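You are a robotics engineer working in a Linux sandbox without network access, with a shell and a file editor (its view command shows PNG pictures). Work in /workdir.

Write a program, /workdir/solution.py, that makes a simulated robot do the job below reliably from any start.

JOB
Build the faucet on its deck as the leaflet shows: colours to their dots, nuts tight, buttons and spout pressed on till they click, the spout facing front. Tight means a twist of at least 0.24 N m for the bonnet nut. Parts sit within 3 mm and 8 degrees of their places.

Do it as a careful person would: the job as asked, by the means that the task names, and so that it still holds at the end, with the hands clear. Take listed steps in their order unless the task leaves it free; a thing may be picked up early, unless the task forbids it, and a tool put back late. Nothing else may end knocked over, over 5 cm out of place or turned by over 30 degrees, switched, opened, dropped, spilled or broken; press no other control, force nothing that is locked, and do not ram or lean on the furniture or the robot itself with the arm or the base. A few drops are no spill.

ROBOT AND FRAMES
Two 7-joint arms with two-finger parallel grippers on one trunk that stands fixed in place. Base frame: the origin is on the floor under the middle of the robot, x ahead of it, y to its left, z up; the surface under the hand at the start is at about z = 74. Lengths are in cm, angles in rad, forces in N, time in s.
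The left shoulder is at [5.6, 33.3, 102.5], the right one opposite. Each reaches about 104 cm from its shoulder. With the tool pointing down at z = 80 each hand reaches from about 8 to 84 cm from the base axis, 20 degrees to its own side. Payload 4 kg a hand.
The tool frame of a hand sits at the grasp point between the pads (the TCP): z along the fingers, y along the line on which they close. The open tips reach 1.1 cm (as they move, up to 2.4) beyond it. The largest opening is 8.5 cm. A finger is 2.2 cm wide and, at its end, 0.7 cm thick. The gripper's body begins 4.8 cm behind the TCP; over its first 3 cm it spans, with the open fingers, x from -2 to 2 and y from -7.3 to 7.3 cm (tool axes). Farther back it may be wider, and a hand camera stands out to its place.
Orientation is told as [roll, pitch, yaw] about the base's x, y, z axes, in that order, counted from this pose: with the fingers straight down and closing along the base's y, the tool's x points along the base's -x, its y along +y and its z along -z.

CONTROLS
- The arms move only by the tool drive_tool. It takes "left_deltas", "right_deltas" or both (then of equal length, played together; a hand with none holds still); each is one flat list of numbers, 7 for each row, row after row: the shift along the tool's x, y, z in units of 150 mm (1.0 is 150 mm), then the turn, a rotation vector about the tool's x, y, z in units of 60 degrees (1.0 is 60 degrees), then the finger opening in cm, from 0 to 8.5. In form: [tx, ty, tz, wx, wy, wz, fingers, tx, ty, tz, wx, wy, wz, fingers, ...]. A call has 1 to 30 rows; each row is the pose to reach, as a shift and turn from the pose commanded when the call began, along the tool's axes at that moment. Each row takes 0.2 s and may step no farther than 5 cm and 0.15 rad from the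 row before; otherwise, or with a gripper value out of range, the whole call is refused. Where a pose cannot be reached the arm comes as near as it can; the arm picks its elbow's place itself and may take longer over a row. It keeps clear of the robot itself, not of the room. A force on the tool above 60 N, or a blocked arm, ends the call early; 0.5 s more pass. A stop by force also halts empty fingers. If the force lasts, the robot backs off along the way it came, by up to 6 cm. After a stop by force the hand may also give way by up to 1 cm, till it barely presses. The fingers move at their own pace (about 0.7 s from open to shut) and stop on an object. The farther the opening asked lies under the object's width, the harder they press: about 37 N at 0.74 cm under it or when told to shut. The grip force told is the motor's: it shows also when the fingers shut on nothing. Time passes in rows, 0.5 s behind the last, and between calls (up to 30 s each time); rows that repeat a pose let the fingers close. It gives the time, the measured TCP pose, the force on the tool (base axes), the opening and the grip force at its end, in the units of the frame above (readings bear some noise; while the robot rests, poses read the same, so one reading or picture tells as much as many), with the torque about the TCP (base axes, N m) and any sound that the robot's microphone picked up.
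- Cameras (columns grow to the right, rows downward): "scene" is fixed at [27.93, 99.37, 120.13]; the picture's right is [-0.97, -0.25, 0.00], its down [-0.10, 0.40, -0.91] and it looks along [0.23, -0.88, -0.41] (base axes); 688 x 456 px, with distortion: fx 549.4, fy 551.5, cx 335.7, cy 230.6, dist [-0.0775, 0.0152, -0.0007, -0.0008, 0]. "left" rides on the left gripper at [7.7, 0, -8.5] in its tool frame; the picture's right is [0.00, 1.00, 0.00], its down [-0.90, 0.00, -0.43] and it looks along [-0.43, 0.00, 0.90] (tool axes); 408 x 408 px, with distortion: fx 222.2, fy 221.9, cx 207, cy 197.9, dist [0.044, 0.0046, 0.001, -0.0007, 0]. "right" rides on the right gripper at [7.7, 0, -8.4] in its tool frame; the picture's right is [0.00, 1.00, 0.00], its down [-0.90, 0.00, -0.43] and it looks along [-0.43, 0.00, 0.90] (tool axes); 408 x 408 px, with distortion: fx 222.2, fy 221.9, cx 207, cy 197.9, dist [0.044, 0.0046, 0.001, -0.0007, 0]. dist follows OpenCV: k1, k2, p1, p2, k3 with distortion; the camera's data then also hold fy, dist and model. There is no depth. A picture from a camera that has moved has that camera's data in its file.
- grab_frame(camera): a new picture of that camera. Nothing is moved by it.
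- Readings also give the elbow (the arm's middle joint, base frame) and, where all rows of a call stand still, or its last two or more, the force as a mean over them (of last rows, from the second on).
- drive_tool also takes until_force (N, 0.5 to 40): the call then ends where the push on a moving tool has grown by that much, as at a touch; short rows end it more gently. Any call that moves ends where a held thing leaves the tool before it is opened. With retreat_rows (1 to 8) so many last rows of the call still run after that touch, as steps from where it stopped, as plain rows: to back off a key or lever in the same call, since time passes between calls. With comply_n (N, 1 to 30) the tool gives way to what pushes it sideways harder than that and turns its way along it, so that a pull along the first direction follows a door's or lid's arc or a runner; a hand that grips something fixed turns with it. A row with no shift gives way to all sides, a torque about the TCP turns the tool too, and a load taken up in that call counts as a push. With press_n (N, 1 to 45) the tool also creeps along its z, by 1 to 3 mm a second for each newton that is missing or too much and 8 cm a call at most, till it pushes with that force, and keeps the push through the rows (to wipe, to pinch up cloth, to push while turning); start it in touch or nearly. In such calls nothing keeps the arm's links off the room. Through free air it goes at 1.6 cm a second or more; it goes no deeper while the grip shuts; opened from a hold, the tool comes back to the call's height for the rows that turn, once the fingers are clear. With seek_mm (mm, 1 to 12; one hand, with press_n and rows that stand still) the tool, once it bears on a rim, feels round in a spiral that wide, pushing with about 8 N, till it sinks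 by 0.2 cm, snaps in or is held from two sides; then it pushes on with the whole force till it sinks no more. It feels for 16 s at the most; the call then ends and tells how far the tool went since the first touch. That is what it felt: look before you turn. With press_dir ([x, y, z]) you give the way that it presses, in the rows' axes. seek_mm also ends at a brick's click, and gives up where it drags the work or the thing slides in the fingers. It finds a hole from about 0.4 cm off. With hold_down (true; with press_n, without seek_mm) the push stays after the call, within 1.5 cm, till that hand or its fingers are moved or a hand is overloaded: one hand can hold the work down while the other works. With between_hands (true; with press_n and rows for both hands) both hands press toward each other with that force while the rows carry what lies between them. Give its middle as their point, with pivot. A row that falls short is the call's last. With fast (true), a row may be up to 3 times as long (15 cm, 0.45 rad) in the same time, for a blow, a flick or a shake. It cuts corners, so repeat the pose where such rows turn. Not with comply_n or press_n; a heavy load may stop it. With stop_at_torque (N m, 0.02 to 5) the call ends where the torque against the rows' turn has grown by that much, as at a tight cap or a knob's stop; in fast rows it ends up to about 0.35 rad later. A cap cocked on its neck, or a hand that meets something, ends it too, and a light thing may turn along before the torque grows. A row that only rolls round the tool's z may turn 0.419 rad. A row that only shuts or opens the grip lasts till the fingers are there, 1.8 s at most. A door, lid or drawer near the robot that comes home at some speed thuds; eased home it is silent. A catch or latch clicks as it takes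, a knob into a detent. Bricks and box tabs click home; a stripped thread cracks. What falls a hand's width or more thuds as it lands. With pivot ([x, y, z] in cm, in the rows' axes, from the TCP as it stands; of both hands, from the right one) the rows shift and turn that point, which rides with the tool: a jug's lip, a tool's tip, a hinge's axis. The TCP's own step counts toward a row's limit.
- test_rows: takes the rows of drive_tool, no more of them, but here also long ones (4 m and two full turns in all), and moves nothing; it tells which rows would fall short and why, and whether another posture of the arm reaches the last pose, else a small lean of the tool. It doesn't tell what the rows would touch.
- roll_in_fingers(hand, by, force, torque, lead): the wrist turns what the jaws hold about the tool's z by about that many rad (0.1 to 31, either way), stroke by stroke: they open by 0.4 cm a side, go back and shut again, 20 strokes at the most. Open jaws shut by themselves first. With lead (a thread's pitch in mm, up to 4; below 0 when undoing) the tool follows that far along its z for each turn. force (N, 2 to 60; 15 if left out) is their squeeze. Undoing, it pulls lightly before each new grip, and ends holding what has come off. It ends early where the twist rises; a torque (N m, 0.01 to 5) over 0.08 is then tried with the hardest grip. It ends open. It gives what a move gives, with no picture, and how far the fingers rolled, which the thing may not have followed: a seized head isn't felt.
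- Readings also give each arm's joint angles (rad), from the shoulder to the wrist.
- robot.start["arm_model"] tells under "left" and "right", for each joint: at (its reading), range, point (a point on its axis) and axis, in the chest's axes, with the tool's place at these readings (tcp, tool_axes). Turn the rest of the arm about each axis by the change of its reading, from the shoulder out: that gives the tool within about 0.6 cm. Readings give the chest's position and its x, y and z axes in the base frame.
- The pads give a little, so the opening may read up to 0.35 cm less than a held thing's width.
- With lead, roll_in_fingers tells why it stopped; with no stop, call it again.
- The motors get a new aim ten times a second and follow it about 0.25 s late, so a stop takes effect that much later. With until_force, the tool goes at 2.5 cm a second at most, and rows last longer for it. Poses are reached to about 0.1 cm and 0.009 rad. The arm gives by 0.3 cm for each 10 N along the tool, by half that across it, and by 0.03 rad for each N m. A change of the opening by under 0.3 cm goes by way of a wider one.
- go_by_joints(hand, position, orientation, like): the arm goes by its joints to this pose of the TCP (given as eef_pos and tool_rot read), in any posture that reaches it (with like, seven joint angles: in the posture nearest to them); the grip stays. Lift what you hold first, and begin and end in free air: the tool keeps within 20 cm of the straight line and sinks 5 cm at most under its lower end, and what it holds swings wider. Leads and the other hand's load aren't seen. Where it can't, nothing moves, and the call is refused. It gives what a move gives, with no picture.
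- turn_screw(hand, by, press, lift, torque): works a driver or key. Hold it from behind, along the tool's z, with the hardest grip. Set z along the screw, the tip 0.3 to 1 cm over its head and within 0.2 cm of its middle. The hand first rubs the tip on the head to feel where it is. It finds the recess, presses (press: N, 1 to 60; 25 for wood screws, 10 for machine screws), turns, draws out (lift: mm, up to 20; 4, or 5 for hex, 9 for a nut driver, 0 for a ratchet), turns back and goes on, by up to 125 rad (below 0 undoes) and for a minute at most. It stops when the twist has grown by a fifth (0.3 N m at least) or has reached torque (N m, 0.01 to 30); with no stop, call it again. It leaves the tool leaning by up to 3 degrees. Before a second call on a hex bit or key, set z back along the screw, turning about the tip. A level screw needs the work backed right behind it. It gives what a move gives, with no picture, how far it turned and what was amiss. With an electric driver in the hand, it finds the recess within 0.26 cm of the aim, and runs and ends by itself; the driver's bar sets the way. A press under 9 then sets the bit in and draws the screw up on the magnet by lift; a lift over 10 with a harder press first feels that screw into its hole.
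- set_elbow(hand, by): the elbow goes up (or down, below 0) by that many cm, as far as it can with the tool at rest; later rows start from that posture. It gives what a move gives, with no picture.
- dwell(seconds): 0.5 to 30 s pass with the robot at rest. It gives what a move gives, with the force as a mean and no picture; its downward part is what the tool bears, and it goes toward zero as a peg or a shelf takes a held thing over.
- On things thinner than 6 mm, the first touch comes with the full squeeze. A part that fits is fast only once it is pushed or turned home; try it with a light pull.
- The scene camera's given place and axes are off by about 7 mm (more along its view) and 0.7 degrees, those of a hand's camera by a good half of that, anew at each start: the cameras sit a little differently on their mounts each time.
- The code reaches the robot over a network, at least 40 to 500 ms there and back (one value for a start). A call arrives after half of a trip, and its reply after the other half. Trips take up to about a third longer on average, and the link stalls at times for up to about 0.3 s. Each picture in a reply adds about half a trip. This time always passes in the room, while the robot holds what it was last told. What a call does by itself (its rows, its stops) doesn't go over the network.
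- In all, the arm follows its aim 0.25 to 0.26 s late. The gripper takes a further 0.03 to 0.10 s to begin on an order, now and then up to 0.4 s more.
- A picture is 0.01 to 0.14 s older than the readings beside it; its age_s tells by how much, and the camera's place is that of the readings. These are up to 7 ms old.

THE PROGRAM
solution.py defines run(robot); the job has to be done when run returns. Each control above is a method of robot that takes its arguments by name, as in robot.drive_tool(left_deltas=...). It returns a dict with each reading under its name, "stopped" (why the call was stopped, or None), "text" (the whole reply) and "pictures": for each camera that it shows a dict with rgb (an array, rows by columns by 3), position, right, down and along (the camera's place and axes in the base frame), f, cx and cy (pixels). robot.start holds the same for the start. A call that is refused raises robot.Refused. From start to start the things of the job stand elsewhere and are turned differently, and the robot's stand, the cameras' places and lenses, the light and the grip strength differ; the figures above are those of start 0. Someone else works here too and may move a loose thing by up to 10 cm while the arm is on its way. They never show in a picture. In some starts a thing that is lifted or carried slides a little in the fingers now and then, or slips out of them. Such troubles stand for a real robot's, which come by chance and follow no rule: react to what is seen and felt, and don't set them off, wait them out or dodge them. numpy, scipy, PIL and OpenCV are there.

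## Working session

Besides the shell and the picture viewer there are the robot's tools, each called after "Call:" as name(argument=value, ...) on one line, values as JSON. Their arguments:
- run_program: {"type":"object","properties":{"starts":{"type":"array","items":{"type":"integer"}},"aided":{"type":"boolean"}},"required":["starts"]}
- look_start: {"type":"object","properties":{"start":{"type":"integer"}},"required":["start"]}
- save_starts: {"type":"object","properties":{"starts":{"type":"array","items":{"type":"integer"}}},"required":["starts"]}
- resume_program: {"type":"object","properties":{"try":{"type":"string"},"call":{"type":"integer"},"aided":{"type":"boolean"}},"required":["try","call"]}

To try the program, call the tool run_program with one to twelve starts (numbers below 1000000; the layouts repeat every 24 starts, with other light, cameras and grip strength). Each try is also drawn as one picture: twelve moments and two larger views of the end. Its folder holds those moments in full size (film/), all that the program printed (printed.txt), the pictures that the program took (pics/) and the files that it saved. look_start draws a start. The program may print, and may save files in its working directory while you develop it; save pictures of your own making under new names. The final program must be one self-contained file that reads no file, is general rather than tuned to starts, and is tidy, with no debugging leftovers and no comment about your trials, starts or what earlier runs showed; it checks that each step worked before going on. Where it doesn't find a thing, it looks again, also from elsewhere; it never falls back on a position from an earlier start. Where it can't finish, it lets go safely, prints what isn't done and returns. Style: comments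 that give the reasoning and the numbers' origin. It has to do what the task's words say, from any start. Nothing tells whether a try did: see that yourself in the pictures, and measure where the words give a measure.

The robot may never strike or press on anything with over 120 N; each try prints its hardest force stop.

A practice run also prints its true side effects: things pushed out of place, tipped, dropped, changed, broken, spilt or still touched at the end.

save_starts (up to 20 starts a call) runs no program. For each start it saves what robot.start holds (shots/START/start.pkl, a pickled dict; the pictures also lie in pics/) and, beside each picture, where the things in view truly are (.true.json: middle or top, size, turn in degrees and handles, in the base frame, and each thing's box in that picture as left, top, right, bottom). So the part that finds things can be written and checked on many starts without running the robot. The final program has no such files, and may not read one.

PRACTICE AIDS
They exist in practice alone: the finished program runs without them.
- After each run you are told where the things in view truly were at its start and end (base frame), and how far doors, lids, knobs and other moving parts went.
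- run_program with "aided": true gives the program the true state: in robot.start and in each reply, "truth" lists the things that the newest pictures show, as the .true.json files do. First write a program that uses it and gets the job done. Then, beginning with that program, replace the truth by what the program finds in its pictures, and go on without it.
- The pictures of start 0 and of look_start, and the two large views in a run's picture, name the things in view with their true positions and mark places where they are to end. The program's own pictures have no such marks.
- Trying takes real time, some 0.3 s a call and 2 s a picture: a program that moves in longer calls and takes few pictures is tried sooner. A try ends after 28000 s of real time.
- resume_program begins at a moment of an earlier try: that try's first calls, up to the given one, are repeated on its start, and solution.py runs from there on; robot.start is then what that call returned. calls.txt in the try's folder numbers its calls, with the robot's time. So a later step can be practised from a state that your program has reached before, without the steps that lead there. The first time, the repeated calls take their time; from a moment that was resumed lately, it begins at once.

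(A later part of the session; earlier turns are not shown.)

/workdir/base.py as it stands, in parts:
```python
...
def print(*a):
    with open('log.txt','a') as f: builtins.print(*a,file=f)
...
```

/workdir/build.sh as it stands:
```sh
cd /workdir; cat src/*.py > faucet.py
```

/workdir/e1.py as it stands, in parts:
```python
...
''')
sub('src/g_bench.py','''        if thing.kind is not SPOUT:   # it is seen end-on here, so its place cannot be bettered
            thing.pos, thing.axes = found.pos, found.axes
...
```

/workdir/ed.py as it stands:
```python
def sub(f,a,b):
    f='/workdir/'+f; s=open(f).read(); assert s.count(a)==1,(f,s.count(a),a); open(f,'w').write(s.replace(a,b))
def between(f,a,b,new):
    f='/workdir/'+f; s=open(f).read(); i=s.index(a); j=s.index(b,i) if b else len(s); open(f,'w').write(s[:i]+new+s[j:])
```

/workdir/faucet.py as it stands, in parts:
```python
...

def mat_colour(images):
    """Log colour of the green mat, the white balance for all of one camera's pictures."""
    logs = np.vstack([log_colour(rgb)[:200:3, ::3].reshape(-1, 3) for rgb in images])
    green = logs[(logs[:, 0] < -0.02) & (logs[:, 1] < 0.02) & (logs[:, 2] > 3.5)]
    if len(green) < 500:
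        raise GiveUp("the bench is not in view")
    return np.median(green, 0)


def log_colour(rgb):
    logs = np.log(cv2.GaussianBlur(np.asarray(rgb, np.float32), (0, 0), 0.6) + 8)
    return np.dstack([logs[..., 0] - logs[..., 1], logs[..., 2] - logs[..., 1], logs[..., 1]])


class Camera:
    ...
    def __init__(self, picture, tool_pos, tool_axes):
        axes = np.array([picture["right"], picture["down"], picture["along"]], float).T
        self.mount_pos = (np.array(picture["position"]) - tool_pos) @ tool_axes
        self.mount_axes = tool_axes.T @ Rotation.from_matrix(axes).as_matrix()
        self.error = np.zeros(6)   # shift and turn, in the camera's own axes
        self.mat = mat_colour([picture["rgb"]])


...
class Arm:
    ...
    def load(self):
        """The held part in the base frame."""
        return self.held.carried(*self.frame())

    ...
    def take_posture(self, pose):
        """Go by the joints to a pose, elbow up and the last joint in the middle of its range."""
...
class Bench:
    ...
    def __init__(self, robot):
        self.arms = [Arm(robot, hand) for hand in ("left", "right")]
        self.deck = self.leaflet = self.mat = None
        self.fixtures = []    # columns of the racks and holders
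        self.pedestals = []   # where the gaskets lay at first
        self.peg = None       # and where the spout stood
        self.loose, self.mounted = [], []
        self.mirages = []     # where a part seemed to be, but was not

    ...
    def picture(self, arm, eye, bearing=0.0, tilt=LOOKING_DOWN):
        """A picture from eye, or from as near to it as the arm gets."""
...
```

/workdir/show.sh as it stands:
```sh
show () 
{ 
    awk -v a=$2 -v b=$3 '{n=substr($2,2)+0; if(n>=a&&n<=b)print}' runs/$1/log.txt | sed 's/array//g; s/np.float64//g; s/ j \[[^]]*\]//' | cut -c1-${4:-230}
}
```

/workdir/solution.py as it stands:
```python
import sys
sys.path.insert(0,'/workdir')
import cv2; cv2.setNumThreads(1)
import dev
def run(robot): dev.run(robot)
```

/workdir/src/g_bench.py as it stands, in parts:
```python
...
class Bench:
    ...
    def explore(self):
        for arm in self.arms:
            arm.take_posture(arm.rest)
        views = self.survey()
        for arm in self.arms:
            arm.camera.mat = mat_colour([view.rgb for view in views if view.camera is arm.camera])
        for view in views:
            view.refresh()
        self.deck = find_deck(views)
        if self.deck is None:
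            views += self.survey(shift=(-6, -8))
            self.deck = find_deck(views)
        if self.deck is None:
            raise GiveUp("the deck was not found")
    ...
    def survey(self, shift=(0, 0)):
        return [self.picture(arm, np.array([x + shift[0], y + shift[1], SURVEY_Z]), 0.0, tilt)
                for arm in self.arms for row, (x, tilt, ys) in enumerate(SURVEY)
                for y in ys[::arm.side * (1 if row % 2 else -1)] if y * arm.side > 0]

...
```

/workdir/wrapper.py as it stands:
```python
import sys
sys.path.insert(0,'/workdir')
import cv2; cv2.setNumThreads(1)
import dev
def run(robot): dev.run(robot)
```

```bash
cd /workdir && cat > /tmp/e.py <<'EOF'
from ed import *
between('c_view','def mat_colour(images):','def log_colour(rgb):','''def mat_colour(images):
    """Log colour of the mat, the white balance for all of one camera's pictures.

    A camera's cast can turn its green to brown, so it is known only as the commonest colour above the fingers.
    """
    logs = np.vstack([log_colour(rgb)[:200:3, ::3].reshape(-1, 3) for rgb in images])
    bins = np.linspace(-1, 1, 101)
    counts = cv2.GaussianBlur(np.histogram2d(logs[:, 0], logs[:, 1], (bins, bins))[0], (0, 0), 2.5)
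    commonest = bins[list(np.unravel_index(np.argmax(counts), counts.shape))]
    return np.median(logs[np.linalg.norm(logs[:, :2] - commonest, axis=1) < 0.1], 0)


''')
sub('c_view','''        self.mat = mat_colour([picture["rgb"]])
''','''        self.mat = None
''')
EOF
cat ed.py; PYTHONPATH=. python3 /tmp/e.py; sh build.sh; grep -n "def mat_colour" -A16 faucet.py
cat > t_cast2.py <<'EOF'
import pickle,numpy as np,cv2,glob,os
import faucet as F
np.set_printoptions(suppress=True,precision=2,linewidth=200)
for d in sorted(glob.glob('runs/02[357]_*')):
    P=[pickle.load(open(f,'rb')) for f in sorted(glob.glob(d+'/p0*.pkl'))[:40]]
    if not P: continue
    out=[]
    for h in('left','right'):
        Q=[p for p in P[:21] if p['hand']==h]
        m=F.mat_colour([p['pic']['rgb'] for p in Q]); 
        l=np.vstack([F.log_colour(p['pic']['rgb'])[:200:3,::3].reshape(-1,3) for p in Q])
        old=[p for p in P if p['hand']==h][-1]['mat']
        out+=[len(Q),m-old,round((np.linalg.norm(l[:,:2]-m[:2],axis=1)<0.1).mean(),2)]
    print(d,*out)
R=[]
for d in sorted(glob.glob('shots/*'),key=lambda d:int(d[6:])):
    s=pickle.load(open(d+'/start.pkl','rb'))
    for h in('left','right'):
        p=s['pictures'][h]; g=np.asarray(p['rgb'],np.float32)[...,1]
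        w=g[235:330,60:350]
        gx=np.hypot(cv2.Sobel(w,-1,1,0),cv2.Sobel(w,-1,0,1)); b=cv2.GaussianBlur(w,(0,0),2); gb=np.hypot(cv2.Sobel(b,-1,1,0),cv2.Sobel(b,-1,0,1))
        k=gb>np.percentile(gb,97)
        sharp=np.percentile(gx[k],90)/np.percentile(gb[k],90)
        grain=np.median(np.abs(g-cv2.GaussianBlur(g,(0,0),1.5))[:200])/np.median(g[:200])*100
        R.append([int(d[6:]),h=='right',sharp,grain,(np.asarray(p['rgb'])>250).any(2).mean(),p['f'],*s[h+'_eef_pos'],*s[h+'_tool_rot'],*s[h+'_joint angles'],*s['chest position']])
R=np.array(R); print(np.percentile(R,[0,2,10,50,90,98,100],axis=0))
for c in (2,3,4,5,7):
    o=np.argsort(R[:,c]); print('col',c); print(R[np.r_[o[:3],o[-3:]]][:,:19])
EOF
OMP_NUM_THREADS=1 python3 t_cast2.py
```

```text
def sub(f,a,b):
    f='/workdir/'+f; s=open(f).read(); assert s.count(a)==1,(f,s.count(a),a); open(f,'w').write(s.replace(a,b))
def between(f,a,b,new):
    f='/workdir/'+f; s=open(f).read(); i=s.index(a); j=s.index(b,i) if b else len(s); open(f,'w').write(s[:i]+new+s[j:])
317:def mat_colour(images):
318-    """Log colour of the green mat, the white balance for all of one camera's pictures."""
319-    logs = np.vstack([log_colour(rgb)[:200:3, ::3].reshape(-1, 3) for rgb in images])
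320-    green = logs[(logs[:, 0] < -0.02) & (logs[:, 1] < 0.02) & (logs[:, 2] > 3.5)]
321-    if len(green) < 500:
322-        raise GiveUp("the bench is not in view")
323-    return np.median(green, 0)
324-
325-
326-def log_colour(rgb):
327-    logs = np.log(cv2.GaussianBlur(np.asarray(rgb, np.float32), (0, 0), 0.6) + 8)
328-    return np.dstack([logs[..., 0] - logs[..., 1], logs[..., 2] - logs[..., 1], logs[..., 1]])
329-
330-
331-class Camera:
332-    """A hand camera: its nominal mount, the error of that mount, and the mat's colour in it."""
333-
runs/023_start1 9 [0. 0. 0.] 0.67 12 [-0.   -0.   -0.01] 0.59
runs/023_start2 9 [0. 0. 0.] 0.56 12 [-0.   -0.    0.01] 0.54
runs/025_start104 9 [0. 0. 0.] 0.55 12 [-0. -0.  0.] 0.56
runs/025_start105 9 [0. 0. 0.] 0.56 12 [-0. -0. -0.] 0.55
runs/025_start106 9 [0. 0. 0.] 0.56 12 [-0. -0.  0.] 0.54
runs/025_start107 9 [0. 0. 0.] 0.58 12 [-0. -0.  0.] 0.63
runs/025_start108 9 [0. 0. 0.] 0.63 12 [-0. -0.  0.] 0.61
runs/025_start109 9 [0. 0. 0.] 0.54 12 [-0.   -0.    0.01] 0.55
runs/025_start110 9 [0. 0. 0.] 0.53 12 [-0.   -0.   -0.01] 0.55
runs/025_start111 9 [0. 0. 0.] 0.61 12 [-0. -0. -0.] 0.59
runs/027_start112 9 [0. 0. 0.] 0.55 12 [-0.   -0.   -0.01] 0.52
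runs/027_start113 9 [0. 0. 0.] 0.58 12 [-0. -0.  0.] 0.53
runs/027_start114 9 [0. 0. 0.] 0.66 12 [-0.   -0.   -0.01] 0.61
runs/027_start115 9 [0. 0. 0.] 0.67 12 [-0.   -0.   -0.01] 0.56
runs/027_start116 9 [0. 0. 0.] 0.59 12 [-0. -0.  0.] 0.53
runs/027_start118 9 [0. 0. 0.] 0.59 12 [-0. -0. -0.] 0.53
runs/027_start119 9 [0. 0. 0.] 0.56 12 [-0.   -0.   -0.01] 0.53
runs/027_start120 9 [0. 0. 0.] 0.58 12 [-0. -0. -0.] 0.52
runs/027_start121 9 [0. 0. 0.] 0.67 12 [-0. -0. -0.] 0.58
[[  0.     0.     1.71   0.38   0.   222.2   37.16 -68.38  99.03   0.    -0.     0.    -0.98  -0.74  -1.63   1.15  -0.62   1.21  -2.91  -0.04  -0.02 102.44]
 [  2.     0.     1.77   0.41   0.   222.2   37.62 -28.45  99.28   0.    -0.     0.    -0.84   0.16  -1.49   1.24  -0.4    1.28  -2.77  -0.02  -0.02 102.46]
 [ 10.     0.     1.91   0.44   0.   222.2   42.18 -22.32 100.43   0.    -0.     0.    -0.64   0.29  -1.29   1.32   0.06   1.32   2.34  -0.01  -0.01 102.47]
 [227.     0.5    2.26   0.51   0.   222.2   46.91   4.82 104.78   0.     0.     0.    -0.14   0.46  -0.73   1.44   0.3    1.42   2.48   0.     0.   102.48]
 [269.     1.     2.65   0.61   0.03 222.2   52.26  31.38 108.83   0.     0.     0.     0.39   0.59  -0.03   1.57   0.56   1.52   2.63   0.01   0.01 102.49]
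 [277.     1.     2.82   0.65   0.05 222.2   53.59  39.28 109.77   0.     0.     0.     0.99   0.68   1.26   1.63   0.68   1.6    2.76   0.02   0.01 102.5 ]
 [279.     1.     2.89   0.73   0.06 222.2   55.14  44.89 110.02   0.     0.     0.     2.22   0.73   1.37   1.65   0.71   1.74   2.87   0.02   0.02 102.5 ]]
col 2
[[236.     0.     1.71   0.59   0.   222.2   44.34  31.42 106.76   0.    -0.     0.     0.86   0.26   1.07   1.61  -0.23   1.4   -2.91]
 [232.     1.     1.73   0.53   0.   222.2   42.74 -16.94 106.31   0.     0.     0.    -0.17   0.31  -0.79   1.53   0.22   1.4    2.51]
 [214.     1.     1.76   0.44   0.   222.2   44.65 -11.02 103.41   0.    -0.     0.     0.13   0.4   -0.57   1.47   0.22   1.34   2.43]
 [ 18.     1.     2.85   0.49   0.02 222.2   37.53  -2.61 108.67   0.     0.     0.     0.75   0.3   -0.02   1.37   0.01   1.47   2.37]
 [259.     0.     2.88   0.45   0.   222.2   46.91  41.59 103.54   0.     0.     0.     0.54   0.4    1.08   1.59  -0.36   1.37  -2.56]
 [211.     1.     2.89   0.54   0.   222.2   37.62  -0.28 107.73   0.     0.     0.     0.79   0.35  -0.01   1.33   0.     1.46   2.34]]
col 3
[[219.     1.     1.87   0.38   0.06 222.2   44.3  -12.32 106.15   0.     0.     0.     0.04   0.38  -0.67   1.43   0.23   1.42   2.43]
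 [218.     0.     2.07   0.39   0.   222.2   42.51  17.53 106.3    0.     0.     0.    -0.1    0.27  -0.66   1.55   0.17   1.38   2.57]
 [204.     0.     1.9    0.4    0.   222.2   44.62  11.11 106.05   0.     0.     0.     0.13   0.38  -0.57   1.4    0.21   1.42   2.44]
 [245.     1.     2.6    0.68   0.01 222.2   52.31 -14.67 103.14   0.     0.     0.    -0.02   0.56  -0.7    1.28   0.35   1.42   2.49]
 [117.     1.     2.76   0.68   0.03 222.2   53.6   -8.85  99.27   0.     0.     0.     0.24   0.62  -0.43   1.23   0.25   1.35   2.49]
 [264.     1.     2.39   0.73   0.   222.2   52.17 -15.14 101.41   0.     0.     0.    -0.04   0.56  -0.71   1.33   0.36   1.37   2.48]]
col 4
[[  0.     0.     2.16   0.54   0.   222.2   44.34  31.46 107.16   0.    -0.     0.    -0.86   0.51  -1.43   1.55   0.51   1.52   2.57]
 [  0.     1.     2.45   0.62   0.   222.2   43.14 -15.88 105.31   0.     0.     0.    -0.13   0.34  -0.77   1.53   0.24   1.37   2.48]
 [  1.     1.     1.78   0.43   0.   222.2   44.75 -10.5  105.54   0.     0.     0.     0.13   0.4   -0.6    1.4    0.23   1.41   2.41]
 [208.     0.     2.34   0.43   0.06 222.2   44.26  12.4  105.6    0.     0.     0.     0.08   0.36  -0.59   1.44   0.2    1.4    2.46]
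 [219.     1.     1.87   0.38   0.06 222.2   44.3  -12.32 106.15   0.     0.     0.     0.04   0.38  -0.67   1.43   0.23   1.42   2.43]
 [263.     1.     2.44   0.55   0.06 222.2   52.55 -13.74 102.68   0.     0.     0.     0.     0.57  -0.69   1.27   0.36   1.42   2.48]]
col 5
[[  0.     0.     2.16   0.54   0.   222.2   44.34  31.46 107.16   0.    -0.     0.    -0.86   0.51  -1.43   1.55   0.51   1.52   2.57]
 [  0.     1.     2.45   0.62   0.   222.2   43.14 -15.88 105.31   0.     0.     0.    -0.13   0.34  -0.77   1.53   0.24   1.37   2.48]
 [  1.     0.     2.44   0.48   0.   222.2   46.47  28.14 101.24   0.     0.     0.    -0.67   0.55  -1.24   1.63   0.53   1.35   2.5 ]
 [278.     1.     2.19   0.55   0.04 222.2   49.79 -21.86 101.39   0.    -0.     0.    -0.39   0.58  -1.07   1.48   0.51   1.38   2.44]
 [279.     0.     2.33   0.47   0.   222.2   52.    15.8  103.72   0.     0.     0.    -0.01   0.52  -0.62   1.29   0.3    1.42   2.55]
 [279.     1.     2.77   0.49   0.01 222.2   47.79 -25.91 101.42   0.     0.     0.    -0.58   0.59  -1.23   1.57   0.56   1.39   2.44]]
col 7
[[228.     1.     2.77   0.65   0.   222.2   37.16 -68.38 104.09   0.     0.     0.    -0.67   0.4    0.28   1.38  -0.11   1.38  -2.19]
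 [220.     1.     2.48   0.57   0.   222.2   53.56 -32.6   99.37   0.    -0.     0.    -0.61   0.69  -1.13   1.44   0.62   1.4    2.61]
 [ 11.     1.     2.41   0.64   0.   222.2   45.35 -29.94 109.73   0.    -0.     0.    -0.78   0.51  -1.41   1.45   0.5    1.6    2.56]
 [117.     0.     2.19   0.53   0.   222.2   55.14  43.61  99.05   0.    -0.     0.     0.39   0.69   1.13   1.4   -0.62   1.43  -2.42]
 [211.     0.     2.47   0.48   0.02 222.2   49.25  43.65 105.65   0.     0.     0.     0.28   0.38   0.78   1.44  -0.27   1.42  -2.64]
 [ 19.     0.     2.33   0.5    0.   222.2   47.96  44.89 106.01   0.     0.     0.     0.22   0.35   0.72   1.46  -0.23   1.42  -2.64]]Traceback (most recent call last):
  File "/tmp/e.py", line 2, in <module>
    between('c_view','def mat_colour(images):','def log_colour(rgb):','''def mat_colour(images):
    ~~~~~~~^^^^^^^^^^^^^^^^^^^^^^^^^^^^^^^^^^^^^^^^^^^^^^^^^^^^^^^^^^^^^^^^^^^^^^^^^^^^^^^^^^^^^
        """Log colour of the mat, the white balance for all of one camera's pictures.
        ^^^^^^^^^^^^^^^^^^^^^^^^^^^^^^^^^^^^^^^^^^^^^^^^^^^^^^^^^^^^^^^^^^^^^^^^^^^^^
    ...<9 lines>...
    
    
    ''')
    ^^^^
  File "/workdir/ed.py", line 4, in between
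    f='/workdir/'+f; s=open(f).read(); i=s.index(a); j=s.index(b,i) if b else len(s); open(f,'w').write(s[:i]+new+s[j:])
                       ~~~~^^^
FileNotFoundError: [Errno 2] No such file or directory: '/workdir/c_view'
```

```bash
cd /workdir && sed -i "s/'c_view'/'src\/c_view.py'/" /tmp/e.py && cat >> /tmp/e.py <<'EOF'
sub('src/g_bench.py','''        for arm in self.arms:
            arm.take_posture(arm.rest)
        views = self.survey()
''','''        for arm in self.arms:
            with suppress(Trouble):   # the posture that it has will do, if less well
                arm.take_posture(arm.rest)
        views = self.survey()
''')
EOF
PYTHONPATH=. python3 /tmp/e.py; sh build.sh; sed -i '/^R=\[\]/,$d' t_cast2.py; OMP_NUM_THREADS=1 python3 t_cast2.py | cut -c1-100; . ./show.sh; show 027_start115 490 530 | cut -c1-230
```

```text
runs/023_start1 9 [-0. -0.  0.] 0.67 12 [-0.   -0.   -0.01] 0.59
runs/023_start2 9 [-0. -0.  0.] 0.56 12 [-0.   -0.    0.01] 0.54
runs/025_start104 9 [-0. -0.  0.] 0.55 12 [-0. -0.  0.] 0.56
runs/025_start105 9 [-0. -0.  0.] 0.56 12 [-0. -0.  0.] 0.55
runs/025_start106 9 [-0. -0.  0.] 0.56 12 [-0. -0.  0.] 0.54
runs/025_start107 9 [-0. -0.  0.] 0.58 12 [-0. -0.  0.] 0.63
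runs/025_start108 9 [-0. -0.  0.] 0.63 12 [-0. -0.  0.] 0.61
runs/025_start109 9 [-0. -0.  0.] 0.54 12 [-0.   -0.    0.01] 0.55
runs/025_start110 9 [0. 0. 0.] 0.53 12 [-0.   -0.   -0.01] 0.55
runs/025_start111 9 [0. 0. 0.] 0.61 12 [ 0.  0. -0.] 0.59
runs/027_start112 9 [-0. -0.  0.] 0.55 12 [-0.   -0.   -0.01] 0.52
runs/027_start113 9 [-0. -0.  0.] 0.58 12 [-0.   -0.    0.01] 0.53
runs/027_start114 9 [-0. -0.  0.] 0.66 12 [-0.   -0.   -0.01] 0.61
runs/027_start115 9 [-0. -0.  0.] 0.67 12 [-0.   -0.   -0.01] 0.56
runs/027_start116 9 [-0. -0.  0.] 0.59 12 [-0. -0.  0.] 0.53
runs/027_start118 9 [-0. -0.  0.] 0.59 12 [-0. -0. -0.] 0.53
runs/027_start119 9 [0. 0. 0.] 0.56 12 [-0.   -0.   -0.01] 0.53
runs/027_start120 9 [-0. -0.  0.] 0.58 12 [-0. -0. -0.] 0.52
runs/027_start121 9 [ 0.  0. -0.] 0.67 12 [-0. -0. -0.] 0.58
1159.0 #490   . drive r 17 {'until_force': 4} [58.22, -10.85, 81.59] [-0.002, 0.003, -2.211] F [-0.6, 0.3, 0.0] T [0.0, 0.05, 0.01] w 4.14 24.9 stopped in row 5 (right hand): the force on the tool changed by as much as was asked 
1159.0 #490 insert sprayer collar 1.74 [ 0.01 -0.07] 
1160.5 #491   . drive r 15 {'until_force': 7} [58.3, -10.8, 81.51] [-0.002, 0.003, -2.211] F [0.8, 0.5, -0.1] T [0.02, 0.0, -0.02] w 4.14 24.6 stopped in row 4 (right hand): the force on the tool changed by as much as was asked 
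1160.5 #491 insert sprayer collar 1.66 [ 0.09 -0.02] 
1162.0 #492   . drive r 4  [58.24, -10.77, 81.63] [-0.002, 0.003, -2.211] F [0.0, -0.6, 0.2] T [0.02, 0.04, 0.05] w 4.14 25.2  
1163.3 #493   . drive r 16 {'until_force': 3} [58.27, -10.79, 81.52] [-0.002, 0.002, -2.211] F [-0.8, -0.3, 0.9] T [-0.03, 0.05, 0.02] w 4.14 25.1 stopped in row 3 (right hand): the force on the tool changed by as much as was aske
1163.3 #493 insert sprayer collar 1.67 [ 0.06 -0.02] 
1164.8 #494   . drive r 4  [58.24, -10.62, 81.79] [-0.004, -0.007, -2.211] F [-0.6, 0.1, 0.7] T [0.02, 0.01, 0.0] w 4.14 24.7  
1166.2 #495   . drive r 16 {'until_force': 3} [58.29, -10.64, 81.5] [-0.004, -0.007, -2.211] F [0.9, 0.2, 0.5] T [0.0, -0.01, 0.0] w 4.14 24.7 stopped in row 3 (right hand): the force on the tool changed by as much as was asked 
1166.2 #495 insert sprayer collar 1.65 [0.05 0.11] 
1167.7 #496   . drive r 4  [58.07, -10.72, 81.8] [-0.002, 0.002, -2.22] F [-0.1, 0.3, -0.3] T [0.02, 0.01, -0.02] w 4.14 24.7  
1169.2 #497   . drive r 16 {'until_force': 3} [58.16, -10.7, 81.58] [-0.002, 0.002, -2.22] F [0.9, -0.3, 0.6] T [-0.03, -0.01, -0.01] w 4.14 25.1 stopped in row 3 (right hand): the force on the tool changed by as much as was asked
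1169.2 #497 insert sprayer collar 1.73 [-0.05  0.07] 
1170.7 #498   . drive r 4  [58.04, -10.74, 81.88] [-0.002, 0.002, -2.211] F [-0.6, 0.5, 0.0] T [-0.03, -0.03, 0.01] w 4.14 24.8  
1172.0 #499   . drive r 16 {'until_force': 3} [58.1, -10.76, 81.59] [-0.002, 0.002, -2.211] F [0.2, 0.0, 0.1] T [0.04, -0.03, 0.02] w 4.14 25.1 stopped in row 3 (right hand): the force on the tool changed by as much as was asked 
1172.0 #499 insert sprayer collar 1.74 [-0.11  0.01] 
1173.5 #500   . drive r 4  [58.06, -10.9, 81.84] [-0.002, 0.002, -2.211] F [1.0, 0.4, 0.3] T [-0.01, 0.02, -0.01] w 4.14 24.8  
1174.7 #501   . drive r 16 {'until_force': 3} [58.06, -10.91, 81.59] [-0.002, 0.002, -2.211] F [0.5, 0.9, 0.2] T [-0.02, -0.04, 0.01] w 4.14 25.3 stopped in row 3 (right hand): the force on the tool changed by as much as was asked
1174.7 #501 insert sprayer collar 1.74 [-0.15 -0.14] 
1176.2 #502   . drive r 4  [58.25, -10.83, 81.82] [-0.002, 0.002, -2.211] F [-0.1, 0.6, 0.0] T [0.01, -0.03, 0.01] w 4.14 25.1  
1177.6 #503   . drive r 16 {'until_force': 3} [58.29, -10.81, 81.49] [-0.002, 0.002, -2.211] F [0.9, 0.2, 0.8] T [0.01, -0.02, -0.01] w 4.14 24.8 stopped in row 3 (right hand): the force on the tool changed by as much as was asked
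1177.6 #503 insert sprayer collar 1.64 [ 0.08 -0.04] 
1179.0 #504   . drive r 15 {'until_force': 7} [58.35, -10.79, 81.41] [-0.002, 0.004, -2.209] F [1.2, 1.1, 1.3] T [0.03, -0.04, 0.02] w 4.14 25.1 stopped in row 3 (right hand): the force on the tool changed by as much as was asked 
1179.0 #504 insert sprayer collar 1.56 [ 0.14 -0.01] 
1180.5 #505   . drive r 4  [58.32, -10.78, 81.66] [-0.002, -0.006, -2.218] F [0.4, -0.4, -0.3] T [0.0, -0.02, 0.02] w 4.14 24.9  
1181.8 #506   . drive r 15 {'until_force': 3} [58.38, -10.78, 81.42] [-0.002, -0.006, -2.218] F [0.5, -0.2, 0.5] T [0.03, -0.01, 0.01] w 4.14 25.0 stopped in row 3 (right hand): the force on the tool changed by as much as was aske
1181.8 #506 insert sprayer collar 1.57 [ 0.15 -0.03] 
1183.3 #507   . drive r 4  [58.39, -10.65, 81.7] [-0.002, -0.006, -2.218] F [-0.2, 0.2, 0.4] T [-0.03, 0.01, 0.01] w 4.14 24.9  
1184.6 #508   . drive r 15 {'until_force': 3} [58.42, -10.59, 81.34] [-0.002, -0.005, -2.21] F [-0.4, 0.1, 0.5] T [0.02, -0.01, -0.02] w 4.14 24.4 stopped in row 3 (right hand): the force on the tool changed by as much as was aske
1184.6 #508 insert sprayer collar 1.49 [0.19 0.16] 
1186.1 #509   . drive r 14 {'until_force': 7} [58.44, -10.57, 81.33] [-0.002, -0.003, -2.21] F [1.1, 0.2, 1.2] T [0.0, 0.01, -0.01] w 4.14 24.7 stopped in row 4 (right hand): the force on the tool changed by as much as was asked 
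1186.1 #509 insert sprayer collar 1.48 [0.21 0.19] 
1187.6 #510   . drive r 4  [58.22, -10.67, 81.6] [0.0, 0.004, -2.218] F [0.3, 0.4, -0.4] T [-0.02, 0.02, -0.01] w 4.14 24.8  
1188.8 #511   . drive r 15 {'until_force': 3} [58.32, -10.68, 81.49] [0.002, 0.006, -2.218] F [1.6, -0.2, 0.3] T [-0.02, -0.03, -0.03] w 4.14 24.9 stopped in row 2 (right hand): the force on the tool changed by as much as was aske
1188.8 #511 insert sprayer collar 1.64 [0.13 0.1 ] 
1190.3 #512   . drive r 4  [58.06, -10.58, 81.73] [0.0, -0.003, -2.21] F [1.0, 1.0, -0.3] T [-0.03, -0.02, -0.01] w 4.14 25.2  
1191.6 #513   . drive r 16 {'until_force': 3} [58.1, -10.54, 81.59] [0.0, -0.003, -2.21] F [0.1, -0.4, 1.1] T [0.0, -0.01, -0.01] w 4.14 24.4 stopped in row 3 (right hand): the force on the tool changed by as much as was asked 
1191.6 #513 insert sprayer collar 1.74 [-0.12  0.21] 
1193.1 #514   . drive r 4  [57.98, -10.63, 81.96] [0.0, -0.003, -2.21] F [-0.5, 0.2, 0.4] T [-0.02, -0.02, 0.01] w 4.14 24.4  
1194.4 #515   . drive r 16 {'until_force': 3} [57.98, -10.64, 81.66] [0.0, -0.003, -2.21] F [0.0, 0.6, 0.8] T [0.03, 0.0, 0.01] w 4.14 24.3 stopped in row 3 (right hand): the force on the tool changed by as much as was asked 
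1194.4 #515 insert sprayer collar 1.81 [-0.24  0.11] 
1195.9 #516   . drive r 4  [57.99, -10.75, 81.96] [0.0, 0.003, -2.218] F [0.5, -1.0, 0.2] T [-0.02, 0.02, -0.02] w 4.14 24.7  
1197.4 #517   . drive r 16 {'until_force': 3} [58.06, -10.72, 81.6] [0.002, 0.005, -2.218] F [1.3, -0.1, 2.0] T [0.02, -0.05, -0.02] w 4.14 25.7 stopped in row 4 (right hand): the force on the tool changed by as much as was asked 
1197.4 #517 insert sprayer collar 1.75 [-0.13  0.05] 
1198.9 #518   . drive r 4  [57.89, -10.95, 81.87] [0.0, -0.002, -2.213] F [0.7, 0.1, -0.4] T [-0.03, 0.0, 0.01] w 4.14 24.8  
1200.2 #519   . drive r 16 {'until_force': 3} [58.01, -10.87, 81.62] [0.002, 0.0, -2.213] F [0.7, -0.7, 1.2] T [-0.03, -0.04, 0.0] w 4.14 25.0 stopped in row 3 (right hand): the force on the tool changed by as much as was asked 
1200.2 #519 insert sprayer collar 1.77 [-0.19 -0.11] 
1201.7 #520   . drive r 4  [58.07, -11.0, 81.86] [0.0, -0.002, -2.213] F [0.2, 0.0, -0.5] T [0.0, -0.01, -0.01] w 4.14 24.6  
1203.0 #521   . drive r 16 {'until_force': 3} [58.14, -11.03, 81.55] [0.0, -0.002, -2.213] F [0.1, -0.1, -0.1] T [0.02, -0.02, -0.01] w 4.14 24.5 stopped in row 3 (right hand): the force on the tool changed by as much as was asked
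1203.0 #521 insert sprayer collar 1.7 [-0.08 -0.27] 
1204.6 #522   . drive r 4  [58.27, -10.86, 81.92] [0.0, -0.002, -2.213] F [0.9, -0.3, -0.2] T [0.0, 0.01, 0.01] w 4.14 25.5  
1206.1 #523   . drive r 16 {'until_force': 3} [58.33, -10.9, 81.44] [0.002, 0.002, -2.213] F [1.6, 0.9, 0.2] T [0.03, -0.1, -0.01] w 4.14 24.8 stopped in row 4 (right hand): the force on the tool changed by as much as was asked 
1206.1 #523 insert sprayer collar 1.59 [ 0.13 -0.14] 
1207.6 #524   . drive r 4  [58.27, -10.99, 81.77] [0.0, -0.002, -2.213] F [0.4, -0.4, 0.4] T [-0.01, 0.01, 0.01] w 4.14 25.3  
1208.9 #525   . drive r 15 {'until_force': 3} [58.3, -10.89, 81.48] [0.0, -0.002, -2.213] F [1.8, 0.1, -0.4] T [-0.01, -0.03, -0.01] w 4.14 24.4 stopped in row 3 (right hand): the force on the tool changed by as much as was asked 
1208.9 #525 insert sprayer collar 1.63 [ 0.08 -0.13] 
1208.9 #525 PRINT sprayer collar at the sprayer hole: the sprayer collar did not go on
1211.1 #526   . drive r 7  [58.27, -10.87, 84.42] [0.0, -0.002, -2.213] F [-0.6, 0.1, -0.2] T [-0.01, -0.01, -0.02] w 4.14 25.2  
1214.6 #527   . drive r 10  [47.97, -18.16, 80.61] [0.007, -0.003, -2.794] F [-0.2, -0.6, 0.0] T [-0.01, 0.0, 0.0] w 4.14 24.4  
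1217.5 #528   . drive r 20 {'until_force': 3} [47.95, -17.98, 78.51] [0.007, -0.003, -2.794] F [-0.7, -0.1, 0.7] T [0.04, -0.01, 0.03] w 4.14 24.5 stopped in row 11 (right hand): the force on the tool changed by as much as was ask
1218.6 #529   . drive r 2  [47.96, -17.98, 78.51] [0.007, -0.003, -2.794] F [0.0, 0.0, 1.5] T [-0.02, 0.02, -0.01] w 4.14 24.8  
1220.3 #530   . drive r 4  [47.96, -17.98, 78.51] [0.007, -0.003, -2.794] F [-0.6, -0.1, -0.1] T [-0.03, -0.02, 0.02] w 5.78 0.0  
```

```bash
cd /workdir && . ./show.sh; show 027_start115 474 490 | cut -c1-250; echo; show 027_start115 530 560 | grep -v "  \. " | cut -c1-250; echo; grep -n "collar" runs/027_start120/log.txt | cut -c1-200 | head -50
```

```text
1135.0 #474   . drive r 4  [68.44, -21.09, 78.48] [0.001, 0.499, -2.95] F [-0.3, -0.5, 0.2] T [0.0, 0.02, -0.02] w 5.76 0.1  
1136.7 #475   . drive r 5  [68.43, -21.05, 84.39] [0.001, 0.499, -2.95] F [0.3, -0.2, 0.8] T [0.01, -0.01, -0.02] w 5.76 0.0  
1136.7 #475 plan sprayer collar [ 69.01 -20.97  74.  ] right 0.71 Pose(pos=([ 69.01, -20.97,  78.18]), bearing=(0.19205457628681022), tilt=0.0) Pose(pos=([ 58.22, -10.76,  79.78]), bearing=(0.9284519644422513), tilt=0.0)
1139.7 #476   . drive r 9  [69.06, -21.07, 88.29] [0.0, 0.0, -2.951] F [0.5, -0.1, -0.4] T [-0.04, 0.01, 0.01] w 8.17 0.0  
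1139.7 #477 sight sprayer collar 2.5 0.35 [ 0.02 -0.03  0.  ]
1142.2 #478   . drive r 6  [69.11, -21.17, 79.83] [0.0, 0.0, -2.951] F [-0.8, 0.5, -0.7] T [0.0, 0.0, 0.01] w 6.37 0.0  
1142.2 #479 edges sprayer collar 0.44 [-0.01  0.01  0.  ]
1144.3 #480   . drive r 6 {'until_force': 4} [69.03, -21.04, 78.21] [0.0, 0.0, -2.951] F [0.8, -0.8, 0.4] T [0.0, 0.03, 0.0] w 6.37 0.0  
1146.3 #481   . drive r 4  [69.03, -21.05, 78.25] [0.0, 0.0, -2.951] F [-0.1, 0.0, 0.1] T [0.0, 0.03, 0.0] w 4.17 25.2  
1146.3 #481 grip sprayer collar 4.17 25.2 [ 0.   -0.05  0.07] 0.19 0.0
1146.3 #482 held gripped sprayer collar across 0.02 q 0.33 true [(([-0.03, -0.05,  0.  ]), 0, 170.0)]
1149.5 #483   . drive r 11  [58.19, -10.74, 84.19] [-0.002, 0.003, -2.211] F [0.8, 0.6, 0.1] T [0.02, 0.02, -0.01] w 4.17 24.7  
1151.4 #484   . drive r 6 {'until_force': 4} [58.17, -10.8, 82.35] [-0.002, 0.003, -2.211] F [-0.3, -0.1, 0.4] T [-0.01, -0.04, 0.02] w 4.17 24.3  
1152.8 #485   . drive r 3  [58.17, -10.8, 82.36] [-0.002, 0.003, -2.211] F [0.3, 0.1, 0.8] T [-0.02, 0.0, 0.01] w 4.17 24.9  
1154.3 #486   . drive r 3  [58.18, -10.66, 82.35] [-0.002, 0.003, -2.211] F [-0.1, -0.5, -0.6] T [-0.03, -0.03, 0.0] w 4.17 24.8  
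1155.6 #487   . drive r 3  [58.22, -10.71, 82.35] [-0.002, 0.003, -2.211] F [-0.8, 0.2, -0.1] T [0.0, -0.01, -0.01] w 4.17 24.4  
1157.0 #488   . drive r 3  [58.17, -10.8, 82.35] [-0.002, 0.003, -2.211] F [0.0, -0.1, -1.0] T [0.02, -0.03, 0.01] w 4.17 24.6  
1157.0 #489 held above sprayer collar across -0.02 q 0.35 true [(([ 0.  ,  0.03, -0.  ]), 0, -148.0)]
1159.0 #490   . drive r 17 {'until_force': 4} [58.22, -10.85, 81.59] [-0.002, 0.003, -2.211] F [-0.6, 0.3, 0.0] T [0.0, 0.05, 0.01] w 4.14 24.9 stopped in row 5 (right hand): the force on the tool changed by as much as was asked 
1159.0 #490 insert sprayer collar 1.74 [ 0.01 -0.07] 

1233.3 #539 likeliest sprayer collar 20 strange [((0.68), ([ 46.88, -18.71,  75.5 ]), (0.0)), ((0.68), ([ 46.88, -18.71,  75.5 ]), (0.0)), ((0.44), ([ 46.91, -18.35,  75.5 ]), (3.14)), ((0.42), ([ 47.23, -18.71,  75.82]), (1.18))]
1275.4 #551 likeliest sprayer collar 2 strange [((0.56), ([ 46.88, -18.72,  75.5 ]), (0.0)), ((0.56), ([ 46.88, -18.72,  75.5 ]), (0.0)), ((0.36), ([ 46.84, -19.05,  75.82]), (1.18)), ((0.35), ([ 47.25, -18.75,  76.1 ]), (1.57))]
1275.4 #551 !found sprayer collar [ 46.88 -18.72  75.5 ] lean 0 true [(([0.02, 0.02, 0.  ]), 0)]
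1275.4 #551 plan sprayer collar [ 46.88 -18.72  74.  ] right 0.65 Pose(pos=([ 46.88, -18.72,  78.18]), bearing=(0.3394866201544027), tilt=0.0) Pose(pos=([ 58.22, -10.76,  79.78]), bearing=(1.1902513522414004), tilt=0.0)
1289.8 #553 sight sprayer collar 2.5 0.47 [-0. -0.  0.]
1292.1 #555 edges sprayer collar 0.47 [0.03 0.   0.  ]
1296.1 #557 grip sprayer collar 4.11 25.2 [-0.03  0.01 -0.02] 0.34 0.0
1296.1 #558 held gripped sprayer collar across -0.02 q 0.39 true [(([0.03, 0.01, 0.  ]), 0, -174.0)]

48: 151.6 #65 stock sprayer collar 0.51 [ 42.13 -24.78  74.  ] 0.0
481:1024.9 #442 plan sprayer collar [ 42.13 -24.78  74.  ] right 0.59 Pose(pos=array([ 42.13, -24.78,  78.18]), bearing=np.float64(0.22935984551694608), tilt=0.0) Pose(pos=array([ 54.88, -16.58,  79.7
483:1030.3 #444 sight sprayer collar 2.5 0.5 [-0.01 -0.03  0.  ]
485:1032.6 #446 edges sprayer collar 0.46 [-0.04 -0.02  0.  ]
488:1036.6 #448 grip sprayer collar 4.2 29.9 [-0.02  0.03  0.1 ] 0.23 0.0
489:1036.6 #449 held gripped sprayer collar across -0.07 q 0.41 true [(array([-0.01,  0.03,  0.  ]), 0, -77.0)]
493:1043.0 #453 held above sprayer collar across 0.02 q 0.35 true [(array([-0.  ,  0.01,  0.  ]), 0, -27.0)]
495:1045.1 #454 insert sprayer collar 1.78 [0.05 0.03] 
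497:1046.3 #455 insert sprayer collar 1.74 [0.03 0.04] 
500:1049.1 #457 insert sprayer collar 1.8 [0.16 0.07] 
503:1051.8 #459 insert sprayer collar 1.77 [0.04 0.11] 
506:1054.7 #461 insert sprayer collar 1.79 [-0.09  0.14] 
509:1057.4 #463 insert sprayer collar 1.77 [-0.08 -0.09] 
512:1060.2 #465 insert sprayer collar 1.78 [-0.05 -0.09] 
515:1063.0 #467 insert sprayer collar 1.74 [ 0.01 -0.08] 
518:1065.8 #469 insert sprayer collar 1.82 [ 0.16 -0.02] 
521:1068.6 #471 insert sprayer collar 1.81 [0.2 0.1] 
524:1071.4 #473 insert sprayer collar 1.81 [0.11 0.18] 
527:1074.2 #475 insert sprayer collar 1.81 [-0.09  0.24] 
530:1076.9 #477 insert sprayer collar 1.82 [-0.19  0.19] 
533:1079.8 #479 insert sprayer collar 1.77 [-0.19 -0.05] 
536:1082.5 #481 insert sprayer collar 1.78 [-0.29 -0.08] 
539:1085.4 #483 insert sprayer collar 1.75 [-0.01 -0.22] 
542:1088.3 #485 insert sprayer collar 1.79 [ 0.1  -0.17] 
545:1091.1 #487 insert sprayer collar 1.7 [ 0.1  -0.23] 
546:1091.1 #487 PRINT sprayer collar at the sprayer hole: the sprayer collar did not go on
557:1117.6 #501 likeliest sprayer collar 20 strange [(np.float64(0.73), array([ 44.97, -23.98,  75.5 ]), np.float64(0.0)), (np.float64(0.73), array([ 44.97, -23.98,  75.5 ]), np.float64(0.0)), (np.flo
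566:1153.9 #513 likeliest sprayer collar 2 strange [(np.float64(0.58), array([ 44.99, -23.95,  75.5 ]), np.float64(0.0)), (np.float64(0.58), array([ 44.99, -23.95,  75.5 ]), np.float64(0.0)), (np.floa
567:1153.9 #513 !found sprayer collar [ 44.99 -23.95  75.5 ] lean 0 true [(array([ 0.01, -0.05,  0.  ]), 0)]
568:1153.9 #513 plan sprayer collar [ 44.99 -23.95  74.  ] right 0.65 Pose(pos=array([ 44.99, -23.95,  78.18]), bearing=np.float64(0.23330830352293885), tilt=0.0) Pose(pos=array([ 54.88, -16.58,  79.7
570:1167.8 #515 sight sprayer collar 2.5 0.47 [-0.05  0.05  0.  ]
572:1170.1 #517 edges sprayer collar 0.45 [ 0.03 -0.03  0.  ]
575:1174.2 #519 grip sprayer collar 4.2 30.5 [ 0.03 -0.01  0.03] 0.23 0.0
576:1174.2 #520 held gripped sprayer collar across -0.03 q 0.39 true [(array([0.05, 0.01, 0.  ]), 0, -77.0)]
582:1183.7 #526 held above sprayer collar across 0.04 q 0.34 true [(array([-0.01,  0.06, -0.04]), 0, -12.0)]
584:1186.9 #527 insert sprayer collar -0.01 [-0.09 -0.11] 
588:1191.4 #531 after sprayer collar dz 0.14 q 0.45 [-0.13 -0.07] q 0.57 true [(array([-0.08, -0.12, -0.  ]), 0, -12.0)]
```

```bash
cd /workdir && sh build.sh && cp wrapper.py solution.py
```

```text
(no output)
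```

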